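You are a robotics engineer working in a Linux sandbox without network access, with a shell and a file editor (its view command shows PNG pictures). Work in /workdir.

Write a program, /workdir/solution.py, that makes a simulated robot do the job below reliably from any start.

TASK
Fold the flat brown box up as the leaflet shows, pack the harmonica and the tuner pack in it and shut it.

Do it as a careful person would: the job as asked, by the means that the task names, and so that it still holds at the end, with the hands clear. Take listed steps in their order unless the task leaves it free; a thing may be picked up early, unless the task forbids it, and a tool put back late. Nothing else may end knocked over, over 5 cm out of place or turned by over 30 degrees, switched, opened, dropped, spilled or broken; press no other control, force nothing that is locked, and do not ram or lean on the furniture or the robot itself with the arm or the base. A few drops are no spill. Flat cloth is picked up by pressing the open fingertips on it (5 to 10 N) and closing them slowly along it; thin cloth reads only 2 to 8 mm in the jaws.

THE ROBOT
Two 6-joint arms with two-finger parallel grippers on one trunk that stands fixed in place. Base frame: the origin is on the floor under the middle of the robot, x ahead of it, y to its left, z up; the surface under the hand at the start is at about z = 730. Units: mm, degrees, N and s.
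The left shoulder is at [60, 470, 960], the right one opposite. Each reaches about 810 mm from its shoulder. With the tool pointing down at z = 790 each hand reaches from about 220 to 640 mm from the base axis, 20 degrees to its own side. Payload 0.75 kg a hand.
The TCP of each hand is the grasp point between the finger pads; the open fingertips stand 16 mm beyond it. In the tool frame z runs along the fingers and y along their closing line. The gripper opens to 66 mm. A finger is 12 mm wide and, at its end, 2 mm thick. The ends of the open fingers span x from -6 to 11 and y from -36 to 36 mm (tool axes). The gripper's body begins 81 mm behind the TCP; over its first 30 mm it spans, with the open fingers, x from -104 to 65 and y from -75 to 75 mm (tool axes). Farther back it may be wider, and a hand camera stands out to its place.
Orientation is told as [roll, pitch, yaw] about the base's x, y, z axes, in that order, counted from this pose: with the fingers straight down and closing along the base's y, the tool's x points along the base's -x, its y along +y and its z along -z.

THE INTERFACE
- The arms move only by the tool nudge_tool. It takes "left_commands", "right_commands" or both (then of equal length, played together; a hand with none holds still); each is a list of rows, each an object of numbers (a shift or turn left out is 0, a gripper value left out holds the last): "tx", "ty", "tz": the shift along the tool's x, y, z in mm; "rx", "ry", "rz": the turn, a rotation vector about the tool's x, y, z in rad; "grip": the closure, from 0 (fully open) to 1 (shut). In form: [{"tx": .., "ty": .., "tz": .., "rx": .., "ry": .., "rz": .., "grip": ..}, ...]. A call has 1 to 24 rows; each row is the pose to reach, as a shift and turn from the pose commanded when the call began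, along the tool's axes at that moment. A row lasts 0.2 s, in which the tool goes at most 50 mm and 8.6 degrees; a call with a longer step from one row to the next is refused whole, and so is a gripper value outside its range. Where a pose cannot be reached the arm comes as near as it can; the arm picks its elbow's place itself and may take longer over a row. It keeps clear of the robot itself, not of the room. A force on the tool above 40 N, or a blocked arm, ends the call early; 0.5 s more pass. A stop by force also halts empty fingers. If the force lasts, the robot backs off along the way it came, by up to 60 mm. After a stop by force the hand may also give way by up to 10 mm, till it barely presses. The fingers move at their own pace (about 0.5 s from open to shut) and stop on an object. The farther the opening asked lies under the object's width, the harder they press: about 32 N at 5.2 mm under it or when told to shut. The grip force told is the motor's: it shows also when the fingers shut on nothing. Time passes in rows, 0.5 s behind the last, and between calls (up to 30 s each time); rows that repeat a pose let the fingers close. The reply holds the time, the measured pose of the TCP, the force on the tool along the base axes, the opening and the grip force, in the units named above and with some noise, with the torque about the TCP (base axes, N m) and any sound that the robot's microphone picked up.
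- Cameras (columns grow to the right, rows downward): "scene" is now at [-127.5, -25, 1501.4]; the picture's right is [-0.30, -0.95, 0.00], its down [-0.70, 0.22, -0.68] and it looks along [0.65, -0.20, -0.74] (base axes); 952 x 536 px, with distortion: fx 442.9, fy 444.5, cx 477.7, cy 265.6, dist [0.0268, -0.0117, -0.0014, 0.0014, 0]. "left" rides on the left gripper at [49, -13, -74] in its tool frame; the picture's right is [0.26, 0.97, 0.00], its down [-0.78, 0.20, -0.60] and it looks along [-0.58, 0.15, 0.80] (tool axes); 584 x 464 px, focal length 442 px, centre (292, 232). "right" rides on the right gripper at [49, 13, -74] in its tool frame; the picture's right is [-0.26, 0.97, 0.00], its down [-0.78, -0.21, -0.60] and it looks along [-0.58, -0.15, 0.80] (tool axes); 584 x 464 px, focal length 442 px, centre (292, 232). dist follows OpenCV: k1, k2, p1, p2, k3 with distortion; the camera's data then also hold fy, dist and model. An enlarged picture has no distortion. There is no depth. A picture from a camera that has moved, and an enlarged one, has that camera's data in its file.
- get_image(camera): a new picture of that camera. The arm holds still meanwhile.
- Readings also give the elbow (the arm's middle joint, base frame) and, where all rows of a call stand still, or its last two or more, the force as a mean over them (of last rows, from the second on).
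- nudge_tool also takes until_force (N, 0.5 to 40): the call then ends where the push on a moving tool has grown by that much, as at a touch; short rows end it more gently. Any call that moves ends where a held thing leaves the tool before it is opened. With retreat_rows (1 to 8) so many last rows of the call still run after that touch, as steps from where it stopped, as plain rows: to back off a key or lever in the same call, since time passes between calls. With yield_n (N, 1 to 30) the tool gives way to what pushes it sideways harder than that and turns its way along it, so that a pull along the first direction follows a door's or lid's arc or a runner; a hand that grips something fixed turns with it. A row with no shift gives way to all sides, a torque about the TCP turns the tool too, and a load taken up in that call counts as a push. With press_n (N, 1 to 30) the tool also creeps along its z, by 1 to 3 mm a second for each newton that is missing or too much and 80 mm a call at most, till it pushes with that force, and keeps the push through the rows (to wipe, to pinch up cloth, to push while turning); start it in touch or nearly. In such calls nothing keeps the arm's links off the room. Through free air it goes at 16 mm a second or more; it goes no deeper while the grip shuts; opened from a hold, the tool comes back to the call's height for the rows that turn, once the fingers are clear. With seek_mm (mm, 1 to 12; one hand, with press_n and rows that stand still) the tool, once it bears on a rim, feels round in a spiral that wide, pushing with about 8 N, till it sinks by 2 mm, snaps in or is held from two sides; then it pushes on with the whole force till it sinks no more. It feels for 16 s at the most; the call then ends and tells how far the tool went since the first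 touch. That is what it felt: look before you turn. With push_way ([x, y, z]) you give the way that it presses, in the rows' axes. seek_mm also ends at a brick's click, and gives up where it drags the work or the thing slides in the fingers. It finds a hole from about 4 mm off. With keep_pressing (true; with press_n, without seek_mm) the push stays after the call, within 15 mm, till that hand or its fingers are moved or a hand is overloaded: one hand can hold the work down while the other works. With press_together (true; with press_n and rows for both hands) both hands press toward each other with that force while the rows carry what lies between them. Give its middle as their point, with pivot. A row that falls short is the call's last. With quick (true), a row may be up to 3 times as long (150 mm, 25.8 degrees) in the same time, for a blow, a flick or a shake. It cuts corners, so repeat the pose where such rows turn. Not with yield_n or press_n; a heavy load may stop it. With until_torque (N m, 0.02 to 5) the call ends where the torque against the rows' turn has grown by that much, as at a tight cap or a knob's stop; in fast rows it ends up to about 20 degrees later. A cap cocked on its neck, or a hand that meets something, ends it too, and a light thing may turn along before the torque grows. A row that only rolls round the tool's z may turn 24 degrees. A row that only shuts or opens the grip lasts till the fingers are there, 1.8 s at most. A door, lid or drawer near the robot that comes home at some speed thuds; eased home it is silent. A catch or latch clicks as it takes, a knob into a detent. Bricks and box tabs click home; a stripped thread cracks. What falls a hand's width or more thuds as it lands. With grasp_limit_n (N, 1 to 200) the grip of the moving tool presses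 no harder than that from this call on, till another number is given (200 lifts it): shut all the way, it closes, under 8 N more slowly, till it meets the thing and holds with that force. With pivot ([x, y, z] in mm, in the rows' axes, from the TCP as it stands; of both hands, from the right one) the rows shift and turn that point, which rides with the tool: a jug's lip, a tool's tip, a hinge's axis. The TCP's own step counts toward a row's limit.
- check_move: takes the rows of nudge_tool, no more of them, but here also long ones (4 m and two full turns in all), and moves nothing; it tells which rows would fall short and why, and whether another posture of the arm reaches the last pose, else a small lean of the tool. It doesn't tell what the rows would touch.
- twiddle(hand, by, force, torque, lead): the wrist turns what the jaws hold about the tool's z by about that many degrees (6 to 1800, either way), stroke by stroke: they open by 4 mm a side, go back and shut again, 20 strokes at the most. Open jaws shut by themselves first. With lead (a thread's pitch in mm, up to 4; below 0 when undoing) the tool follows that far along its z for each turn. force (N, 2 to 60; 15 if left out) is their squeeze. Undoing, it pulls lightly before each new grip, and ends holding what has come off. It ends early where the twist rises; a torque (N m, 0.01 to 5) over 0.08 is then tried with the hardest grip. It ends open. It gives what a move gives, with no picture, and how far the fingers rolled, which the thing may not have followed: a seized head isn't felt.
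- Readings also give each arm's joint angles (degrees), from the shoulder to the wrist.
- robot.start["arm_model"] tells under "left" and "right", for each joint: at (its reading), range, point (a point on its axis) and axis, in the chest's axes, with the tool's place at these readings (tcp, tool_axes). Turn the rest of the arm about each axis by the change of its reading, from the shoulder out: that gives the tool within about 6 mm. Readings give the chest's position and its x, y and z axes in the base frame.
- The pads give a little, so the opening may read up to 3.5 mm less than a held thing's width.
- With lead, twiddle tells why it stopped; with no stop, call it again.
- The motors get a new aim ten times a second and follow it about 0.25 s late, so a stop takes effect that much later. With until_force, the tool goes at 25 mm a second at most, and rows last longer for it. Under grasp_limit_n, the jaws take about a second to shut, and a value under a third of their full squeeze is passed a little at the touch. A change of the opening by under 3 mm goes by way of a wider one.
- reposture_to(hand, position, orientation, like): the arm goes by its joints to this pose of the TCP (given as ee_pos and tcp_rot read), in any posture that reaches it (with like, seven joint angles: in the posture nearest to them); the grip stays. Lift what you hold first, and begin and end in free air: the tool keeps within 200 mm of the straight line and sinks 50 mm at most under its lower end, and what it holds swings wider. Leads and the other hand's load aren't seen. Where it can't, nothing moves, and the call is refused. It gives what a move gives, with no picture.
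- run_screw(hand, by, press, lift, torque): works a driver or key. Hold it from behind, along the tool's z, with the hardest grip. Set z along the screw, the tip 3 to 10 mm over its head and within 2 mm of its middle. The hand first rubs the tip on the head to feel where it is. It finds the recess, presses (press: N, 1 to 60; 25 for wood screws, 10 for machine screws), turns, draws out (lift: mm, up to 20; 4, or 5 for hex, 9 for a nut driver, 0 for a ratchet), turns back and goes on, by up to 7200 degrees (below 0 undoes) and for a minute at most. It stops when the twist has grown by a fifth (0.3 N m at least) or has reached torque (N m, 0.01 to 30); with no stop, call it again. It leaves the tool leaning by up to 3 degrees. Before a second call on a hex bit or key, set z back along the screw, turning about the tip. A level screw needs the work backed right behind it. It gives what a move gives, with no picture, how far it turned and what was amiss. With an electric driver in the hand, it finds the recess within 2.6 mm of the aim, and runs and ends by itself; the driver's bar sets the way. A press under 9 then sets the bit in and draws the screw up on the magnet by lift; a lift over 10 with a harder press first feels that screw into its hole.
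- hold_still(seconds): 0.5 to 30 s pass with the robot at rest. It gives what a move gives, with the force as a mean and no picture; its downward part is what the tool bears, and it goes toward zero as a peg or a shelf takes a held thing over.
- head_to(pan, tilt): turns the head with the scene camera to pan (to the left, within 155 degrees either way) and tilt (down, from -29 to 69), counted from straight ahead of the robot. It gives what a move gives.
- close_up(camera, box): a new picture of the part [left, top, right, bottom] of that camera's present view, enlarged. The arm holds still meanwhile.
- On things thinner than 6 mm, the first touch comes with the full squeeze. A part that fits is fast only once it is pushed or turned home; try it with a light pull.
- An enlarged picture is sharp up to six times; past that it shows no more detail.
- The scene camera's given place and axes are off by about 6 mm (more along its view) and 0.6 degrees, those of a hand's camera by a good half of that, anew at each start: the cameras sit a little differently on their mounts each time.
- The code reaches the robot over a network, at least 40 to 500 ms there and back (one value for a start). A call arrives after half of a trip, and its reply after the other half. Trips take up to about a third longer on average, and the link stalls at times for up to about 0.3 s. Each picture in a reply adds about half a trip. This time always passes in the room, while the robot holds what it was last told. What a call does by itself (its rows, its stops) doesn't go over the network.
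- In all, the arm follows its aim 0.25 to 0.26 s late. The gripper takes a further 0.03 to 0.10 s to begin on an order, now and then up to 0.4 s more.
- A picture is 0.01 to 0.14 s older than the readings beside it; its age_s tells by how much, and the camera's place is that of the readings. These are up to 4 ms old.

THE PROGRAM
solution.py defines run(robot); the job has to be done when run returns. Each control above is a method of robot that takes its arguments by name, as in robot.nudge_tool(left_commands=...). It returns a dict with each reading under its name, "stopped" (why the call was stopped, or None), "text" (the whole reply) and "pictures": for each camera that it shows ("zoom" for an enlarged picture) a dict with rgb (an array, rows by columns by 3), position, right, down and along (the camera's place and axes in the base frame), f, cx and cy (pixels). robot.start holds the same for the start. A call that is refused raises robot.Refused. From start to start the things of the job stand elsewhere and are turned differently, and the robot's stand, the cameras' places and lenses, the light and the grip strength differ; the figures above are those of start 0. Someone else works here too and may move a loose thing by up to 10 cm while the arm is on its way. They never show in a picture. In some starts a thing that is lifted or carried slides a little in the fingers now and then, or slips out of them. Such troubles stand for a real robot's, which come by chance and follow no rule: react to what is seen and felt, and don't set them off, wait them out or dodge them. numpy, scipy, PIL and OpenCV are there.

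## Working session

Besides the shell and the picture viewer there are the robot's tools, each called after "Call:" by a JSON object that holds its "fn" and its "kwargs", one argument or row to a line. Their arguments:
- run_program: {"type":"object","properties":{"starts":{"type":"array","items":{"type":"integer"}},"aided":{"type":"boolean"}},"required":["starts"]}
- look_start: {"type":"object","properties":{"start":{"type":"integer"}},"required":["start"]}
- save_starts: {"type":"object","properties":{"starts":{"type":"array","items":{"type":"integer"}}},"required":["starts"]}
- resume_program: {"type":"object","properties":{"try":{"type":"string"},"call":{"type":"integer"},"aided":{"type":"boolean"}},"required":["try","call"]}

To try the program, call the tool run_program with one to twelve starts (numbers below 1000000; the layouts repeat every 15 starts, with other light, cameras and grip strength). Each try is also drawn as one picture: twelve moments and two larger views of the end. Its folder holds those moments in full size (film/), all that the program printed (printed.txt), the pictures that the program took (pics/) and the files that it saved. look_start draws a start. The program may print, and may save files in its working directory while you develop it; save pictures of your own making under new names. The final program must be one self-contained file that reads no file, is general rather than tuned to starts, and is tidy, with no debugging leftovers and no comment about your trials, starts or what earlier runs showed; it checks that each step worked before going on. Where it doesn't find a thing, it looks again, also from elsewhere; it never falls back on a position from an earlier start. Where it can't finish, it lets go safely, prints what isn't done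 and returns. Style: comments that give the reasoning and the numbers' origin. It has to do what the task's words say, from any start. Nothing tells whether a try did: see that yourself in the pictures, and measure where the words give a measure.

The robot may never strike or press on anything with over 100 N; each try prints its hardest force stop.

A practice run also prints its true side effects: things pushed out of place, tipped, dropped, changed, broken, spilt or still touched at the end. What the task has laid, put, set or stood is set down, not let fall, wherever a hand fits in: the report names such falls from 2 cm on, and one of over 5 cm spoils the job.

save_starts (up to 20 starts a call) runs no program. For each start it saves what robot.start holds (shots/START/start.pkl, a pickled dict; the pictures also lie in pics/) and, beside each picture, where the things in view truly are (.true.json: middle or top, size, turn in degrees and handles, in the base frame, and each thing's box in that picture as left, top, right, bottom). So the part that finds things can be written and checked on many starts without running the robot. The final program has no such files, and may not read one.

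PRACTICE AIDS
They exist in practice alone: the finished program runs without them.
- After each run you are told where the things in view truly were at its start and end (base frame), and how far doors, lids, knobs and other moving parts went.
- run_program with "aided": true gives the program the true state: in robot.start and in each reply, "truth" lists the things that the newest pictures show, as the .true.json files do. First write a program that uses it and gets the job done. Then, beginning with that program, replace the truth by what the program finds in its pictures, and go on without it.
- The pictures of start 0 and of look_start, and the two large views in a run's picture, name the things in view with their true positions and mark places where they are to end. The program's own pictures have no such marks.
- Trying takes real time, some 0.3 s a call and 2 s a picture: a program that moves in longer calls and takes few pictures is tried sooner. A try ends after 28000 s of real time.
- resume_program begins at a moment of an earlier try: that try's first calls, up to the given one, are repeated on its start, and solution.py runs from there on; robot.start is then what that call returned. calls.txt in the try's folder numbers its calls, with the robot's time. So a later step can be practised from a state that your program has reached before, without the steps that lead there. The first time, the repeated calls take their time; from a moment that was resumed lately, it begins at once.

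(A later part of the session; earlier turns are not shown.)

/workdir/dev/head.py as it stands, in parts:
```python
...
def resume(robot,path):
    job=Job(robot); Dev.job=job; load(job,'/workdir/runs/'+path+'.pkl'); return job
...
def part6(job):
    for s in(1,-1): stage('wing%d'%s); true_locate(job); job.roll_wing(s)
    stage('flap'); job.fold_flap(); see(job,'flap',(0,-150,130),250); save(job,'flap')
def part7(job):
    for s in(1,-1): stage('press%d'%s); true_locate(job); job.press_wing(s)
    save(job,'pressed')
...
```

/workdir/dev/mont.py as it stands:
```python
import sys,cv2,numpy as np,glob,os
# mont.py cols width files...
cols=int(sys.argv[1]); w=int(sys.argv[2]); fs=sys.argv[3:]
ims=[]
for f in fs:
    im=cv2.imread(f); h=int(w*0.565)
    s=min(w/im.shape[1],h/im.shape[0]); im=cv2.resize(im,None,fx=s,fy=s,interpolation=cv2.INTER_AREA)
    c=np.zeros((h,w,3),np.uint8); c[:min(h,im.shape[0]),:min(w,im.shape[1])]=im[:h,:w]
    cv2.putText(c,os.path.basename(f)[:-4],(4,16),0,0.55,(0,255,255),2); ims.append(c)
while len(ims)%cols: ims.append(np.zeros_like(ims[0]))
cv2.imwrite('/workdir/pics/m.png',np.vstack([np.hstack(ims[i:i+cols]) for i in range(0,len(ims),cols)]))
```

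```bash
cd /workdir && cat dev/devkit.py dev/head.py dev/main.py dev/drymain.py dev/build.sh; cat dev/dry.py
```

```text
import pickle
np.set_printoptions(precision=1,suppress=True,linewidth=170)
NAMES={'left side':('side',1),'right side':('side',-1),'left front ear':('front ear',1),'right front ear':('front ear',-1),'left back ear':('back ear',1),'right back ear':('back ear',-1),'left lid wing':('wing',1),'right lid wing':('wing',-1),'front wall':'front','wall top':'top','inner wall':'inner','back wall':'back','lid':'lid','lid flap':'flap','':'floor'}
def short(k): return k if isinstance(k,str) else k[0].replace('front ','f').replace('back ','b')+'+-'[k[1]<0]
class Dev: shown={}; keys=set(); n=0; tr={}; sc=None; dry=False
_call=Rig.call
def call(self,name,**k):
    r=_call(self,name,**k); Dev.n+=1
    for t in r.get('truth',[]):
        n=t['name'].replace('flat brown box','').strip(); Dev.tr[NAMES.get(n,n)]=(Dev.n,t)
    if r.get('stopped'): print('STOP',Dev.n,r['stopped'])
    for l in r.get('text','').split('\n'):
        if 'heard' in l.lower() or 'click' in l or 'short' in l: print('   #',Dev.n,l[:200])
    return r
Rig.call=call
def proj(p,P):
    d=np.asarray(P,float)-p['position']; z=d@p['along']
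    return np.stack([p['cx']+p['f']*(d@p['right'])/z,p['cy']+p.get('fy',p['f'])*(d@p['down'])/z],-1)
def zoom(job,at=(0,0,20),half=200):
    rig=job.rig; P=job.box.p+at
    if Dev.sc is None: Dev.sc={k:v for k,v in rig.call('get_image',camera='scene')['pictures']['scene'].items() if k!='rgb'}
    u,v=proj(Dev.sc,P); w=half*Dev.sc['f']/np.linalg.norm(P-Dev.sc['position'])
    return rig.call('close_up',camera='scene',box=[int(max(0,u-w)),int(max(0,v-w*.7)),int(min(952,u+w)),int(min(536,v+w*.7))])
def state(job,tag):
    rig,box=job.rig,job.box; o=[]
    for h in HANDS:
        p,R=rig.tip(h); g=rig.arms[h].tip()[0]
        o.append('%s%s e%s F%s g%.0f'%(h[0].upper(),np.round(box.R.T@(p-box.p)).astype(int),np.round(p-g).astype(int),np.round(rig.reading[h+'_ft_force']).astype(int),rig.gap(h)))
    print('%d %.0fs %s:'%(Dev.n,rig.reading['t'],tag),' '.join(o).replace('  ',' ').replace('[ ','['))
def see(job,tag,at=(0,0,20),half=200):
    if Dev.dry: return
    zoom(job,at,half); state(job,tag); o=[]
    for n,(k,t) in Dev.tr.items():
        old='' if k==Dev.n else '?'
        if 'now' in t and abs(t['now'])>1.5 and abs(t['now']-Dev.shown.get(n,0))>=1.5:
            Dev.shown[n]=t['now']
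            if 1: o.append('%s %.0f%s'%(short(n),t['now'],old))
        elif n=='floor': o.insert(0,'BOX %s yaw %.0f tilt %s%s'%(np.round(np.array(t['centre'])-job.box.p).astype(int),t['yaw']%360-180-job.box.yaw,t['tilt'],old))
    print('      ',', '.join(o))
def true_locate(job):
    if Dev.dry: return
    zoom(job); k,t=Dev.tr['floor']; c=np.array(t['centre'][:2]); yaw=t['yaw']%360-180
    # panel middles refine the yaw, which is told in whole degrees
    num=den=0
    for n,(kk,u) in Dev.tr.items():
        if kk==Dev.n and n in('lid','flap','inner','front','back'):
            d=np.array(u['centre'][:2])-c
            if abs(d[1])>60: num+=-d[0]*d[1]; den+=d[1]**2
    if den>2e4: yaw=np.clip(np.degrees(num/den),yaw-.5,yaw+.5)
    job.box.put(c[0],c[1],yaw)
def save(job,tag):
    if Dev.dry: return
    d=dict(arms={h:a.__dict__ for h,a in job.rig.arms.items()},box=job.box.__dict__,job={k:v for k,v in job.__dict__.items() if k not in('rig','box','eyes')},n=Dev.n,sc=Dev.sc,tr=Dev.tr)
    if hasattr(job,'eyes'): d['eyes']={k:v for k,v in job.eyes.__dict__.items() if k!='rig'}
    pickle.dump(d,open('state_%s.pkl'%tag,'wb')); print('== saved',tag,'call',Dev.n,'t',job.rig.reading['t'])
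def load(job,path):
    d=pickle.load(open(path,'rb')); job.box=Box(0,0,0); job.box.__dict__.update(d['box']); job.__dict__.update(d['job'])
    for h,a in d['arms'].items(): job.rig.arms[h].__dict__.update(a)
    if 'eyes' in d: job.eyes.__dict__.update(d['eyes'])
    Dev.n,Dev.sc,Dev.tr=d['n'],d['sc'],d['tr']
def true_angles(job,*names):
    if Dev.dry: return
    zoom(job,(0,-90,40),330)
    for n in names:
        k,t=Dev.tr[n]
        if k==Dev.n: job.box.angles[n]=t['now']
        else: print('   (no fresh truth for',n,')')
def stage(t):
    if Dev.dry: Dev.stage(t)
def begin(robot):
    job=Job(robot); Dev.job=job
    T={t['name']:t for t in robot.start['truth']}; t=T['flat brown box']
    job.box=Box(t['centre'][0],t['centre'][1],t['yaw']%360-180)
    if not Dev.dry:
        job.rig.arms['left'].offset=np.array([0.42,0.76,-0.84,-1.97,1.68,-1.65]); job.rig.arms['right'].offset=np.array([0.68,0.03,-0.19,-1.1,-0.07,1.31])
    job.rig.call('head_to',pan=0,tilt=52)
    return job
def part1(job):
    box=job.box; x0=box.p[0]; s=job.s=-1 if x0>414 else 1
    stage('slide'); job.slide(35 if s>0 else min(-35,430-x0)); true_locate(job); save(job,'slid')
    stage('sides'); job.fold_sides(s); see(job,'sides'); save(job,'sides')
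def part2(job):
    true_locate(job)
    for s in(-job.s,job.s): stage('fear%d'%s); job.fold_ear('left',('front ear',s)); see(job,'ear')
    save(job,'fears')
def part3(job):
    stage('under'); true_locate(job); R=job.get_under_front(); stage('front'); job.raise_front(R); job.roll_front()
def resume(robot,path):
    job=Job(robot); Dev.job=job; load(job,'/workdir/runs/'+path+'.pkl'); return job
def part4(job):
    stage('bear'); true_locate(job); job.hold_front(20); job.rig.move(right=job.let_up('right'))
    for s in(1,-1): stage('bear%d'%s); job.fold_ear('right',('back ear',s)); see(job,'ear')
    save(job,'bears')
def part5(job):
    stage('bunder'); true_locate(job); R=job.get_under_back(385); stage('back'); job.raise_back(R)
def part6(job):
    for s in(1,-1): stage('wing%d'%s); true_locate(job); job.roll_wing(s)
    stage('flap'); job.fold_flap(); see(job,'flap',(0,-150,130),250); save(job,'flap')
def part7(job):
    for s in(1,-1): stage('press%d'%s); true_locate(job); job.press_wing(s)
    save(job,'pressed')
def part8(job):
    stage('stand'); true_locate(job); job.stand_lid()
    stage('shut'); true_locate(job); job.shut_lid()
def guarded(f):
    def g(robot):
        try: f(robot)
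        except Trouble as e: print('TROUBLE',e); see(Dev.job,'trouble',(0,-60,60),250)
    return g
@guarded
def run(robot):
    job=resume(robot,'031_start0/state_under')
    job.raise_front(spatula('left',42,0)); job.roll_front()
    if Dev.tr['inner'][1]['now']<82: return
    part4(job); part5(job)
    if Dev.tr['back'][1]['now']<30: return
    part6(job); part7(job)
def run(robot):
    job=begin(robot); part1(job); part2(job); part3(job); part4(job); part5(job); part6(job); part7(job); part8(job)
cd /workdir; cat src/[a-y]_*.py dev/devkit.py dev/head.py dev/main.py > solution.py
"""offline dry run: reach and collisions.  usage: dry.py layouts [verbose]"""
import sys,pickle,glob,json,os
from scipy.spatial import cKDTree
src=''.join(open(f).read() for f in sorted(glob.glob('/workdir/src/[a-y]_*.py')))+open('/workdir/dev/devkit.py').read()+open('/workdir/dev/head.py').read()+open('/workdir/dev/drymain.py').read()
exec(src)
Dev.dry=True
def cuboid(x,y,z,st=5):
    g=np.meshgrid(*[np.linspace(a,b,int(abs(b-a)/st)+2) for a,b in(x,y,z)],indexing='ij')
    m=np.zeros(g[0].shape,bool); m[[0,-1]]=m[:,[0,-1]]=m[:,:,[0,-1]]=True
    return np.stack([a[m] for a in g],1)
def parts(h,gap):
    s=HANDS[h]; f=np.concatenate([finger(w,gap).reshape(2,5,-1,3)[:,:,::3].reshape(-1,3) for w in(1,-1)])
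    root=np.concatenate([cuboid((-24,26),(w*(gap/2+6),w*(gap/2+27)),(-72,-33)) for w in(1,-1)])-TIP
    return dict(finger=f,root=root,rail=cuboid((-20,20),(-76,76),(-100,-72))-TIP,cam=cuboid((40,65),(-s*26,0),(-94,-71))-TIP,
                d405=np.concatenate([cuboid((-110,-62),(-22,22),(-137,-93)),cuboid((-62,-20),(-15,15),(-130,-105))])-TIP,body=cuboid((-30,30),(-35,35),(-215,-100),8)-TIP)
def seg(P,a,b):
    t=np.clip((P-a)@(b-a)/((b-a)@(b-a)+1e-9),0,1); return np.linalg.norm(P-a-t[:,None]*(b-a),axis=1)
def prism(P,poly,z0=0,z1=3):
    a=np.array(poly,float); lo,hi=a.min(0)-25,a.max(0)+25
    P=P[(P[:,0]>lo[0])&(P[:,0]<hi[0])&(P[:,1]>lo[1])&(P[:,1]<hi[1])&(P[:,2]>z0-25)&(P[:,2]<z1+25)]
    if not len(P): return 25
    d=np.min([seg(P[:,:2],u,v) for u,v in zip(a,np.roll(a,-1,0))],0); ins=inside(poly,P); dz=np.maximum(z0-P[:,2],P[:,2]-z1)
    out=np.where(ins,dz,np.hypot(d,np.maximum(dz,0))).min()
    deep=ins&(dz<0.5)
    if deep.any() and z1-z0<4:
        near=ins&(np.abs(P[:,2]-1.5)<12)
        return min(out,-min(d[deep].max(),max(P[near,2].max()-z0,0),max(z1-P[near,2].min(),0)))
    return out
class Fake:
    def __init__(s,k): s.start=pickle.load(open('/workdir/shots/%d/start.pkl'%k,'rb'))
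    def __getattr__(s,n):
        def f(**k):
            Dev.t+=k.get('seconds',.5); return {'text':''}
        return f
REP={}; pinch={'left':1,'right':1}
def note(k,v,lim):
    if v<lim: k=(Dev.tag,)+k; REP[k]=min(REP.get(k,1e9),v)
def check(job,poses,ang,G,moving):
    box=job.box; clouds={}
    for h,(p,R,gap) in poses.items():
        q=inverse(h,p-R@TIP,R)
        if q is None: note((h,'UNREACHABLE'),-1,0); continue
        note((h,'reach'),605.9-np.linalg.norm(p-R@TIP-HAND*R[:,2]-shoulder(h)),12)
        note((h,'q1'),70-q[1],3); note((h,'q3'),175-abs(q[3]),8); note((h,'q4hi'),126-q[4],5); note((h,'q4lo'),q[4],15); note((h,'q5'),175-abs(q[5]),8); note((h,'q2'),178-q[2],8)
        if h in Dev.q: note((h,'jump'),-np.abs(q-Dev.q[h]).max(),-25)
        Dev.q[h]=q
        c={n:p+P@R.T for n,P in parts(h,gap).items()}
        pts=forward(h,q)[2]; t=np.linspace(0,1,25)[:,None]
        c['arm']=np.concatenate([pts[2]+(pts[4]-pts[2])*t+d*26 for d in(X,-X,Y,-Y,Z,-Z)]); clouds[h]=c
        Dev.log.append((Dev.tag,h,q))
        if h not in moving and not ang: continue
        for n,P in c.items():
            note((h,n,'plate'),np.hypot(np.maximum(P[:,0]-180,0),np.maximum(P[:,2]-833,0)).min(),8)
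            B=(P-Dev.board[0])@Dev.board[1]
            note((h,n,'board'),prism(B,mirrored([(165,-430),(165,430)]),-8,0),-1.5 if n=='finger' else 4)
            note((h,n,'table'),P[:,2].min()-730,0 if n=='finger' else 4)
            for nm,(pp,RR,sz) in Dev.items.items():
                note((h,n,nm),prism((P-pp)@RR,mirrored([(sz[0]/2,-sz[1]/2),(sz[0]/2,sz[1]/2)]),-sz[2]/2,sz[2]/2),4)
            m=(B[:,1]<225)&(P[:,2]<985); note((h,n,'leaflet'),(205+(P[m,2]-730)*.68-B[m,0]).min(initial=99)*.82,6)
            L=((P-box.p)@box.R-G[1])@G[0]
            for k in PANELS:
                Rp,pp=box.fold(k,ang)
                if n=='finger' and gap<1 and (k in('front','inner','top','flap') or k[0] in('side','front ear','wing')) and pinch.get(h): continue
                note((h,n,short(k)),prism((L-pp)@Rp,PANELS[k][3]),-2 if n=='finger' else 3)
    if len(clouds)==2:
        for n,P in clouds['left'].items():
            T=cKDTree(P)
            for m,Q in clouds['right'].items():
                note(('hands',n,m),T.query(Q,distance_upper_bound=30)[0].min(),15)
I=(np.eye(3),np.zeros(3))
def move(self,settle=False,carrying=False,**ways):
    job=Dev.job; seqs={}
    for h,ws in ways.items():
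        a=self.arms[h]; rows=[]; prev=Dev.prev.get(h)
        for w in ws:
            try: r=a.plan([w])
            except Trouble: note((h,'UNREACHABLE'),-1,0); continue
            A=getattr(w,'angles',None); G=getattr(w,'tilt',None) or I
            for i,(q,g,F) in enumerate(r):
                f=(i+1)/len(r); ang={}
                if A is not None:
                    P=prev if prev is not None else {}
                    ang={k:P.get(k,job.box.angles[k])*(1-f)+v*f for k,v in A.items()}
                rows.append((a.tip(q)+(g,),ang,G,i==len(r)-1 or G is I))
            a.q,a.gap,a.force=r[-1]; prev=A
        Dev.prev[h]=prev; seqs[h]=rows
    seqs={h:r for h,r in seqs.items() if r}
    if not seqs: return
    n=max(map(len,seqs.values())); Dev.t+=n*.2+.7*(1+n//24)
    for i in range(n):
        poses={h:a.tip()+(a.gap,) for h,a in self.arms.items()}; ang={}; G=I; ok=True
        for h,r in seqs.items():
            poses[h],a,g,o=r[min(i,len(r)-1)]; ang.update(a); ok&=o
            if g is not I: G=g
        if not Dev.on: Dev.q={}
        if ok and Dev.on: check(job,poses,ang,G,seqs)
Rig.move=move
Rig.joints=lambda s,h:s.arms[h].q
Rig.gap=lambda s,h:s.arms[h].gap
if __name__=='__main__':
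  only=sys.argv[2].split(',') if len(sys.argv)>2 else None
  def stage(t): Dev.tag=t; Dev.on=only is None or any(t.startswith(o) for o in only)
  Dev.stage=staticmethod(stage)
  for k in eval('[%s]'%sys.argv[1]):
    T={}
    for f in glob.glob(f'/workdir/shots/{k}/pics/*.true.json'):
        d=json.load(open(f)); d=d if isinstance(d,list) else d.get('things',d)
        for t in d: T[t['name']]=t
    rb=Fake(k); rb.start['truth']=list(T.values())
    b=T['black work board']; Dev.board=(np.r_[b['centre'][:2],738.],turn(Z,b['yaw']+90)); Dev.leaf=b['centre'][0]+235
    Dev.items={n[:5]:(np.array(T[n]['centre']),turn(Z,T[n]['yaw']),T[n]['size']) for n in('harmonica','tuner pack')}
    Dev.t=0; Dev.log=[]; Dev.prev={}; Dev.q={}; stage('start'); REP.clear()
    try: run(rb)
    except Trouble as e: print('TROUBLE',Dev.tag,e)
    print('layout',k,'time %.0f'%Dev.t)
    tags={}
    for kk,v in REP.items(): tags.setdefault(kk[0],[]).append('%s %.0f'%('/'.join(x[0].upper() if x in HANDS else x for x in kk[1:]),v))
    for t,v in tags.items(): print('  ',t+':',', '.join(v))
    if os.environ.get('Q'):
        for t in dict.fromkeys(l[0] for l in Dev.log):
            for h in HANDS:
                q=np.array([l[2] for l in Dev.log if l[0]==t and l[1]==h])
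                if len(q) and np.ptp(q,axis=0).max()>1: print('     ',t,h,q.min(0).round(),q.max(0).round())
```

View /workdir/start0/pics/000_scene.png

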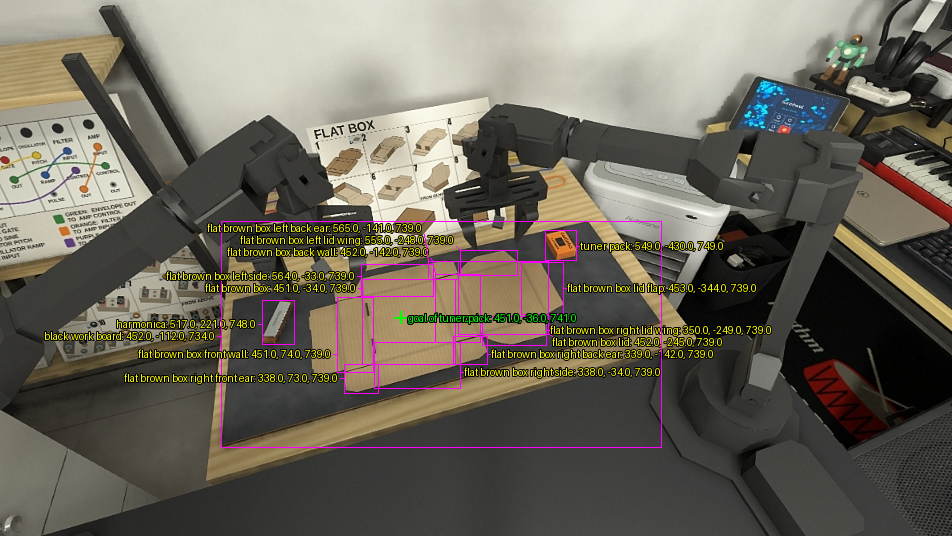

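```bash
cd /workdir && tail -30 runs/033_start0/printed.txt; sed -n 95,112p runs/033_start0/calls.txt | cut -c1-150; ls pics; cat dev/vis.py dev/fitmodel.py
```

```text
106 178s at wing: L[-3 18 2] e[0 2 -2] F[-1 2 25] g66 R[114 -217 108] e[2 -2 0] F[0 1 2] g66
       BOX [1 0 1] yaw 0 tilt 0
108 183s wing rolled: L[-3 18 2] e[0 2 -2] F[-2 3 25] g66 R[70 -198 129] e[-1 -1 0] F[3 0 -2] g2
       BOX [1 0 1] yaw 0 tilt 0, wing+ 118
112 192s behind wing: L[-3 18 2] e[0 2 -2] F[-2 2 25] g66 R[107 -202 123] e[0 -3 1] F[0 1 -2] g35
       BOX [1 0 1] yaw -1 tilt 0, wing+ 59
115 201s wing squeezed: L[-9 15 2] e[-6 -1 -2] F[-2 2 26] g66 R[61 -215 128] e[14 -15  6] F[7 -2 1] g9
       BOX [-7 -6  1] yaw -6 tilt 0
117 203s wing: L[-9 15 2] e[-6 -2 -2] F[-2 1 26] g66 R[89 -208 113] e[0 -2 -2] F[-2 -1 1] g41
       BOX [-7 -7  1] yaw -6 tilt 0
== saved wing1 call 117 t 202.9
120 206s at wing: L[-9 15 2] e[-6 -2 -2] F[0 -2 27] g66 R[-114 -215 106] e[-2 0 -1] F[-2 0 1] g66
       BOX [-7 -7  1] yaw -6 tilt 0
122 211s wing rolled: L[-6 13 3] e[-3 -3 -2] F[3 -7 22] g66 R[-89 -197 122] e[-17  1 -7] F[-12 -3 -1] g2
       BOX [-3 -9  2] yaw -3 tilt 0, wing- 113, lid -43, back 72, flap -10
125 220s behind wing: L[-4 14 2] e[-1 -2 -2] F[1 -4 23] g66 R[-107 -206 123] e[1 -6 2] F[-7 -13  3] g36
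       BOX [ 0 -9  1] yaw -2 tilt 0, wing- 71, bear- 92, lid -17?, back 91
128 228s wing squeezed: L[-3 16 3] e[-1 -1 -2] F[1 -1 24] g66 R[-47 -203 121] e[0 -3 0] F[-5 -4 3] g10
       BOX [ 1 -7  1] yaw -1 tilt 0, wing- 142, bear- 90, lid -73, back 89
130 230s wing: L[-4 16 3] e[-1 0 -2] F[0 0 25] g66 R[-86 -210 117] e[4 -3 2] F[0 -4 4] g41
       BOX [ 1 -7  1] yaw -1 tilt 0, wing- 92, back 84
== saved wing-1 call 130 t 230.4
   new keys {'2.90 times; it has an f, cx and cy of its own': ''}
133 234s at flap: L[-4 16 3] e[-1 0 -2] F[0 0 24] g66 R[-21 -111 235] e[4 -4 5] F[0 0 1] g66
       BOX [ 1 -7  1] yaw -1 tilt 0, lid -48, back 39
135 238s flap rolled: L[-4 16 3] e[-1 0 -2] F[0 -2 24] g66 R[-23 -249 115] e[2 3 0] F[1 1 1] g0
       BOX [ 1 -7  1] yaw -1 tilt 0, wing- 83
138 242s flap: L[-4 16 3] e[-1 0 -2] F[0 -2 25] g66 R[-25 -107 253] e[0 2 2] F[-4 -5 -2] g40
       BOX [ 1 -7  1] yaw -1 tilt 0
== saved flap call 138 t 241.5
95 161.5 s close_up
96 161.6 s close_up
97 165.5 s nudge_tool
98 171.1 s hold_still
99 171.1 s close_up
100 173.6 s nudge_tool
101 174.6 s nudge_tool
102 174.7 s close_up
103 174.8 s close_up
104 174.9 s close_up
105 178.0 s nudge_tool
106 178.1 s close_up
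107 182.7 s nudge_tool
108 182.8 s close_up
109 186.1 s nudge_tool
110 191.5 s nudge_tool
111 192.3 s nudge_tool
112 192.3 s close_up
all.png
m.png
top.png
from scipy.optimize import least_squares
from scipy.ndimage import map_coordinates
HALF=[(0,192),(30.3,192),(32,195),(63.8,195),(65.5,192),(81,192),(83.8,141),(83.8,134.6),(87.8,134.6),(87.8,85),(86.5,78.5),(89.6,78.5),(89.6,137.6),(127.5,137.6),(137.6,117.8),(137.6,78.3),(139.3,78.3),
      (139.3,-78.3),(137.6,-78.3),(137.6,-118.3),(127.5,-138),(89.6,-138),(89.6,-78.5),(86.4,-78.5),(86.4,-135),(82.2,-135),(82.2,-141),(90.7,-143),(100,-150),(109,-160),(118,-173),(127,-190.3),(127,-263.8),(82.2,-281),(82.2,-287.8),(77,-287.8),(66,-332.3),(0,-332.3)]
OUTLINE=np.array(HALF+[(-x,y) for x,y in HALF[-2:0:-1]],float)
SLOTS=[np.array([(a,72.5),(b,72.5),(b,77),(a,77)],float) for a,b in((29.2,66),(-66,-29.2))]
def samples(polys,step=3.,margin=1.5):
    P=[];N=[];I=[];k=0
    for poly in polys:
        for a,b in zip(poly,np.roll(poly,-1,0)):
            L=np.linalg.norm(b-a); k+=1
            if L<4: continue
            t=(b-a)/L
            for d in np.linspace(margin,L-margin,max(1,int(L/step))): P.append(a+t*d);N.append((-t[1],t[0]));I.append(k-1)
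    return np.array(P),np.array(N),np.array(I)
EP,EN,EI=samples([OUTLINE]+SLOTS)
def camR(p): 
    U,_,V=np.linalg.svd(np.stack([p['right'],p['down'],p['along']],1)); return U@V
def pix(p,C,R,X):
    d=(X-C)@R; z=np.maximum(d[...,2],1)
    return np.stack([p['cx']+p['f']*d[...,0]/z,p['cy']+p.get('fy',p['f'])*d[...,1]/z],-1)
def cardness(rgb):
    a=rgb.astype(np.float32); return a[...,0]-.5*a[...,2]
def at(im,uv): return map_coordinates(im,[uv[...,1]-.5,uv[...,0]-.5],order=1,mode='nearest')
FINGERS={'left':[[(0,95),(168,90),(168,150),(10,464),(0,464)],[(428,190),(455,162),(584,245),(584,464),(490,464)]]}
FINGERS['right']=[[(584-u,v) for u,v in f] for f in FINGERS['left']]
def freemask(p,cam):
    m=np.ones(p['rgb'].shape[:2],np.uint8)
    for f in FINGERS.get(cam,[]): cv2.fillPoly(m,[np.array(f,np.int32)],0)
    m[[0,-1]]=0; m[:,[0,-1]]=0
    return cv2.erode(m,np.ones((13,13),np.uint8)).astype(np.float32)
def find_edges(im,mask,uv,n,reach):
    d=np.arange(-reach,reach+.01,.5); S=uv[:,None]+d[None,:,None]*n[:,None]
    g=at(im,S-n[:,None])-at(im,S+n[:,None]); g=g*(at(mask,S)>.5)
    k=np.argmax(g*(1-.5*(d/reach)**2),1); i=np.arange(len(k)); kk=np.clip(k,1,len(d)-2)
    a,b,c=g[i,kk-1],g[i,kk],g[i,kk+1]
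    off=d[kk]+.5*np.clip(.5*(a-c)/np.minimum(a-2*b+c,-1e-6),-1,1)
    ok=(b>.15*np.percentile(im,75))&(k==kk)&(at(mask,uv)>.5)
    return uv+off[:,None]*n,ok
def normals(p,C,R,X,N):
    uv=pix(p,C,R,X); T=np.cross(N,[0,0,1.]); t=pix(p,C,R,X+T*.5)-uv
    n=np.stack([-t[:,1],t[:,0]],1); n/=np.linalg.norm(n,axis=1)[:,None]+1e-9
    return uv,n*np.sign(((pix(p,C,R,X+N*.5)-uv)*n).sum(1))[:,None]
def fit_cam(p,cam,X,N,C,R,search=70,prior=(15,.1)):
    im=cv2.GaussianBlur(cardness(p['rgb']),(0,0),.8); mask=freemask(p,cam)
    if search:
        b=cv2.GaussianBlur(im,(0,0),4); gx=cv2.Sobel(b,cv2.CV_32F,1,0)*mask; gy=cv2.Sobel(b,cv2.CV_32F,0,1)*mask
        best=(-1,)
        for roll in (-.06,-.03,0,.03,.06):
          for a in np.arange(-search,search+1,6)/p['f']:
            for c in np.arange(-search,search+1,6)/p['f']:
                R1=R@rv([a,c,roll]); uv,n=normals(p,C,R1,X[::3],N[::3]); u=np.clip(uv[:,0].astype(int),0,im.shape[1]-1); v=np.clip(uv[:,1].astype(int),0,im.shape[0]-1)
                sc=-(gx[v,u]*n[:,0]+gy[v,u]*n[:,1]).sum()
                if sc>best[0]: best=(sc,R1)
        R=best[1]
    C0,R0=C,R; x=np.zeros(6)
    for reach in (16,12,8,5,3,2):
        C,R=C0+x[:3],R0@rv(x[3:]); uv,n=normals(p,C,R,X,N); e,ok=find_edges(im,mask,uv,n,reach)
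        f=lambda x:np.r_[((pix(p,C0+x[:3],R0@rv(x[3:]),X[ok])-e[ok])*n[ok]).sum(1),x[:3]/prior[0],x[3:]/prior[1]]
        s=least_squares(f,x,loss='cauchy',f_scale=max(.5,reach/5),x_scale=[1,1,1,.004,.004,.004]); x=s.x
    vis=at(mask,uv)>.5
    return C0+x[:3],R0@rv(x[3:]),dict(ok=ok,e=e,n=n,res=s.fun[:-6],frac=ok.sum()/max(1,vis.sum()),J=s.jac)
import sys
for f in('lib0','kin','vis'): exec(open(f'/workdir/dev/{f}.py').read())
np.set_printoptions(precision=2)
def mount(h):
    s=SIDE[h]; r=np.array([.2561*s,.9666,0]); a=np.array([-.5771,.153*s,.8023]); a-=r*(r@a); a/=np.linalg.norm(a); r/=np.linalg.norm(r)
    return np.array([48.6,-12.8*s,-74.1]),np.stack([r,np.cross(a,r),a],1)
def gtorque(h,q):
    p,R,P,A=fk(h,q,True)
    cs=[(1,.79,P[1]+(P[2]-P[1])*.7),(2,.32,P[2]+(P[3]-P[2])*.35),(3,.41,P[2]+(P[3]-P[2])*.84),(4,.115,P[4]+R[:,2]*45),(5,.6,P[4]+R[:,2]*110-R[:,0]*10)]
    return np.array([sum(m*A[j]@np.cross(c-P[j],[0,0,-9.81e-3]) for k,m,c in cs if k>=j) for j in range(6)])
for run in sys.argv[1:]:
  B,out=pickle.load(open(run+'/fit.pkl','rb'))
  for h in SIDE:
    mp,mR=mount(h); obs=[]; qprev=None
    for hh,cmd,p,C,R,inf in out:
        if hh!=h: continue
        Rt=camR(p)@mR.T; pt=p['position']-Rt@mp; q=ik(h,pt,Rt)
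        qc=ik(h,*cmd)
        H=inf['J'].T@inf['J']; L=np.linalg.cholesky(H).T
        mv=np.sign(qc-qprev) if qprev is not None else np.zeros(6); qprev=qc
        if np.abs(C-p['position']).max()<18: obs.append((q,gtorque(h,q),mv,C,R,camR(p),L,qc))
    def pred(x,o,mode,dq=0):
        q,tau,mv=o[:3]
        d=x[:6]+dq
        if mode>=1: d=d+x[15:21]*tau
        if mode>=2: d=d+x[21:27]*np.tanh(tau/.05)
        if mode>=3: d=d+x[27:33]*mv
        p,R=fk(h,q+d); C=p+R@(mp+x[6:9]); Rc=R@mR@rv(np.radians(x[9:12]))
        Rz=rv([0,0,np.radians(x[14])]); c=np.array(B['centre'])
        return c+Rz@(C-c)+[x[12],x[13],0],Rz@Rc
    def err(x,o,mode,dq=0):
        C,Rc=pred(x,o,mode,dq); return np.r_[C-o[3],lg(o[4].T@Rc)]
    sig=np.r_[[3]*6,[3]*3,[.4]*3,.3,.3,.3,[.3,.3,.3,2,2,2],[1]*12]
    for mode in range(4):
        def f(x):
            r=[]
            for o in obs:
                cov=np.linalg.inv(o[6].T@o[6])*2+np.diag([.5]*3+[.002]*3)**2
                r.append(np.linalg.solve(np.linalg.cholesky(cov),err(x,o,mode)))
            return np.r_[np.concatenate(r),x/sig]
        s=least_squares(f,np.zeros(33),loss='soft_l1'); x=s.x
        # error of the tip position
        e=[]
        for o in obs:
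            C,Rc=pred(x,o,mode); v=mR.T@(np.array([0,0,16+80])-mp); e.append(C+Rc@v-(o[3]+o[4]@v))
        print(run[-7:],h,mode,'cost %.0f'%s.cost,'tip rms',np.sqrt(np.mean(np.square(e),0)),'\n   off',x[:6],'mount',x[6:12],*(['\n   k',x[15:21],'bl',x[21:27],'mv',x[27:33]] if mode else []))
```

```bash
cd /workdir && grep -n "saved" runs/033_start0/printed.txt; cat > dev/main.py <<'E'
@guarded
def run(robot):
    job=resume(robot,'033_start0/state_back')
    part6(job); part7(job)
E
sh dev/build.sh; python3 dev/dry.py 0 wing,flap,press,stand,shut
```

```text
14:== saved front call 66 t 116.0
31:== saved bears call 85 t 144.2
39:== saved under_back call 96 t 161.4
46:== saved back call 103 t 174.6
58:== saved wing1 call 117 t 202.9
69:== saved wing-1 call 130 t 230.4
77:== saved flap call 138 t 241.5
layout 0 time 263
   press1: R/finger/flap -3, R/cam/flap -2
   stand: hands/d405/finger 1, L/d405/lid -12, R/finger/flap -6
```

Call:
{"fn": "resume_program", "kwargs": {
  "try": "033_start0",
  "call": 103,
  "aided": true
}}

```text
start 0: the program ran to its end; ended at 238 s after 44 calls; force stops 0; side effects: gear box is still touched; picture: runs/034_start0/film.png
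truly, at the start (base frame, mm): flat brown box middle [451.0, -34.0, 739.0], turned -180.0 degrees; harmonica middle [517.0, 221.0, 748.0], turned 159.0 degrees; flat brown box inside top [451.0, -36.0, 741.0], turned -180.0 degrees; tuner pack middle [549.0, -430.0, 749.0], turned 180.0 degrees; flat brown box right lid wing middle [350.0, -249.0, 739.0], turned to 0.0 degrees (shut 90.0, open 0.0); flat brown box right back ear middle [339.0, -142.0, 739.0], turned to 0.0 degrees (shut 90.0, open 0.0); flat brown box lid middle [452.0, -245.0, 739.0], turned to 0.0 degrees (shut 90.0, open 0.0); flat brown box back wall middle [452.0, -142.0, 739.0], turned to -0.0 degrees (shut 90.0, open 0.0); black work board middle [452.0, -112.0, 734.0], turned -90.0 degrees; flat brown box right side middle [338.0, -34.0, 739.0], turned to -0.0 degrees (shut 90.0, open 0.0); flat brown box lid flap middle [453.0, -344.0, 739.0], turned to 0.0 degrees (shut 90.0, open 0.0); flat brown box left lid wing middle [555.0, -248.0, 739.0], turned to 0.0 degrees (shut 90.0, open 0.0); flat brown box left back ear middle [565.0, -141.0, 739.0], turned to 0.0 degrees (shut 90.0, open 0.0); flat brown box right front ear middle [338.0, 73.0, 739.0], turned to -0.0 degrees (shut 90.0, open 0.0); flat brown box left side middle [564.0, -33.0, 739.0], turned to -0.0 degrees (shut 90.0, open 0.0); flat brown box front wall middle [451.0, 74.0, 739.0], turned to -0.0 degrees (shut 90.0, open 0.0)
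truly, at the end (base frame, mm): flat brown box middle [388.0, -36.0, 739.0], turned -180.0 degrees; harmonica middle [517.0, 221.0, 748.0], turned 159.0 degrees; flat brown box inside top [388.0, -38.0, 741.0], turned -180.0 degrees; tuner pack middle [549.0, -430.0, 749.0], turned 180.0 degrees; flat brown box inner wall middle [388.0, 38.0, 767.0], turned to 98.2 degrees (shut 90.0, open 0.0); flat brown box front wall middle [387.0, 45.0, 766.0], turned to 89.5 degrees (shut 90.0, open 0.0); flat brown box wall top middle [387.0, 42.0, 793.0], turned to 81.0 degrees (shut 90.0, open 0.0); flat brown box right front ear middle [331.0, 41.0, 765.0], turned to 89.6 degrees (shut 90.0, open 0.0); flat brown box left front ear middle [444.0, 42.0, 765.0], turned to 89.6 degrees (shut 90.0, open 0.0); flat brown box right side middle [302.0, -37.0, 766.0], turned to 91.2 degrees (shut 90.0, open 0.0); flat brown box left side middle [474.0, -36.0, 766.0], turned to 91.3 degrees (shut 90.0, open 0.0); flat brown box right lid wing middle [309.0, -251.0, 762.0], turned to 94.3 degrees (shut 90.0, open 0.0); flat brown box right back ear middle [332.0, -116.0, 765.0], turned to 88.2 degrees (shut 90.0, open 0.0); flat brown box left back ear middle [445.0, -115.0, 765.0], turned to 88.0 degrees (shut 90.0, open 0.0); flat brown box lid flap middle [390.0, -338.0, 759.0], turned to 49.8 degrees (shut 90.0, open 0.0); flat brown box lid middle [390.0, -248.0, 741.0], turned to -0.7 degrees (shut 90.0, open 0.0)
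truly, parts that move: flat brown box right lid wing turns from 90 (shut) to 0 (open) degrees: 0 at the start, 0 to 165.5 on the way, 94.3 at the end; flat brown box right back ear turns from 90 (shut) to 0 (open) degrees: 0 at the start, -21.2 to 162 on the way, 88.2 at the end; flat brown box lid turns from 90 (shut) to 0 (open) degrees: 0 at the start, -2.6 to 11 on the way, -0.7 at the end; flat brown box back wall turns from 90 (shut) to 0 (open) degrees: -0 at the start, -2 to 90 on the way, 2.4 at the end; flat brown box right side turns from 90 (shut) to 0 (open) degrees: -0 at the start, -0 to 91.5 on the way, 91.2 at the end; flat brown box lid flap turns from 90 (shut) to 0 (open) degrees: 0 at the start, -4.1 to 100.8 on the way, 49.8 at the end; flat brown box left lid wing turns from 90 (shut) to 0 (open) degrees: 0 at the start, 0 to 167.1 on the way, 95.4 at the end; flat brown box left back ear turns from 90 (shut) to 0 (open) degrees: 0 at the start, 0 to 88.1 on the way, 88 at the end
108 182s wing rolled: L[-4 18 2] e[0 2 -2] F[-1 1 24] g66 R[70 -199 129] e[-1 -2 0] F[1 1 -1] g2
       BOX [0 0 1] yaw 0 tilt 0, bear- 88, lid 2, back 39?, side- 91, wing+ 117, bear+ 88, fear- 90, side+ 91, front 90, fear+ 90, inner 98, top 81
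   (no fresh truth for back )
114 194s wing rolled: L[-5 17 3] e[-1 1 -2] F[0 0 23] g66 R[-71 -195 131] e[0 2 1] F[0 5 -4] g2
       BOX [-1 -2  1] yaw -1 tilt 0, wing- 116, lid -3, flap -4, wing+ 59?
   (no fresh truth for back )
118 201s at flap: L[-5 17 3] e[-1 1 -2] F[0 -1 24] g66 R[-26 -260 146] e[-1 2 1] F[1 0 1] g66
       BOX [-1 -2  1] yaw -1 tilt 0, wing- 58?
120 205s flap rolled: L[-5 17 3] e[-1 1 -2] F[0 -2 24] g66 R[-26 -253 112] e[-1 1 2] F[-5 -3 2] g2
       BOX [-1 -2  1] yaw -1 tilt 0, flap 101
123 209s flap: L[-5 17 3] e[-1 1 -2] F[0 0 24] g66 R[-25 -251 190] e[0 0 3] F[1 0 -3] g40
       BOX [-1 -2  1] yaw -1 tilt 0, back 36, flap 50
== saved flap call 123 t 209.0
127 213s beside wing: L[-4 19 3] e[-1 1 -2] F[0 0 25] g66 R[89 -191  97] e[1 1 6] F[1 0 2] g66
       BOX [0 0 1] yaw -0 tilt 0
129 217s lid down: L[-4 19 3] e[-1 1 -2] F[-1 1 26] g66 R[45 -224  27] e[-1 1 -1] F[5 -1 2] g66
       BOX [0 0 1] yaw -0 tilt 0, wing+ 103
132 222s wing flat: L[-4 19 2] e[-1 1 -2] F[0 0 25] g66 R[20 -226  7] e[0 -1 1] F[1 -4 28] g66
       BOX [-1  0  1] yaw -0 tilt 0, wing+ 167
135 224s wing: L[-4 19 3] e[-1 1 -2] F[0 0 26] g66 R[54 -223 127] e[1 0 -3] F[1 1 -2] g66
       BOX [0 0 1] yaw -0 tilt 0, back 2, wing+ 95
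139 227s beside wing: L[-4 19 3] e[-1 1 -2] F[-1 0 26] g66 R[-87 -224  17] e[1 0 2] F[1 -1 2] g66
       BOX [0 0 1] yaw -0 tilt 0
141 230s lid down: L[-4 19 3] e[-1 1 -2] F[0 -1 25] g66 R[-44 -223  27] e[2 2 -2] F[-4 -1 2] g66
       BOX [0 0 1] yaw -0 tilt 0, wing- 105
144 235s wing flat: L[-3 19 2] e[0 1 -3] F[1 0 25] g66 R[-22 -223  7] e[-2 2 1] F[-18 -7 32] g64
       BOX [0 1 1] yaw -0 tilt 0, wing- 166
147 238s wing: L[-3 19 2] e[-1 1 -2] F[-1 2 26] g66 R[-50 -238  89] e[3 0 0] F[0 0 -3] g66
       BOX [0 1 1] yaw -0 tilt 0, wing- 94
== saved pressed call 147 t 237.5
```

```bash
cd /workdir && ls runs/034_start0/pics | head -50; python3 dev/mont.py 3 520 $(ls runs/034_start0/pics/*zoom.png | tail -12)
```

```text
132_zoom.json
132_zoom.png
133_zoom.json
133_zoom.png
134_zoom.json
134_zoom.png
138_zoom.json
138_zoom.png
140_zoom.json
140_zoom.png
141_zoom.json
141_zoom.png
145_zoom.json
145_zoom.png
147_zoom.json
147_zoom.png
149_zoom.json
149_zoom.png
152_zoom.json
152_zoom.png
155_zoom.json
155_zoom.png
156_zoom.json
156_zoom.png
157_zoom.json
157_zoom.png
159_zoom.json
159_zoom.png
162_zoom.json
162_zoom.png
165_zoom.json
165_zoom.png
168_zoom.json
168_zoom.png
169_zoom.json
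169_zoom.png
170_zoom.json
170_zoom.png
172_zoom.json
172_zoom.png
175_zoom.json
175_zoom.png
178_zoom.json
178_zoom.png
181_zoom.json
181_zoom.png
```

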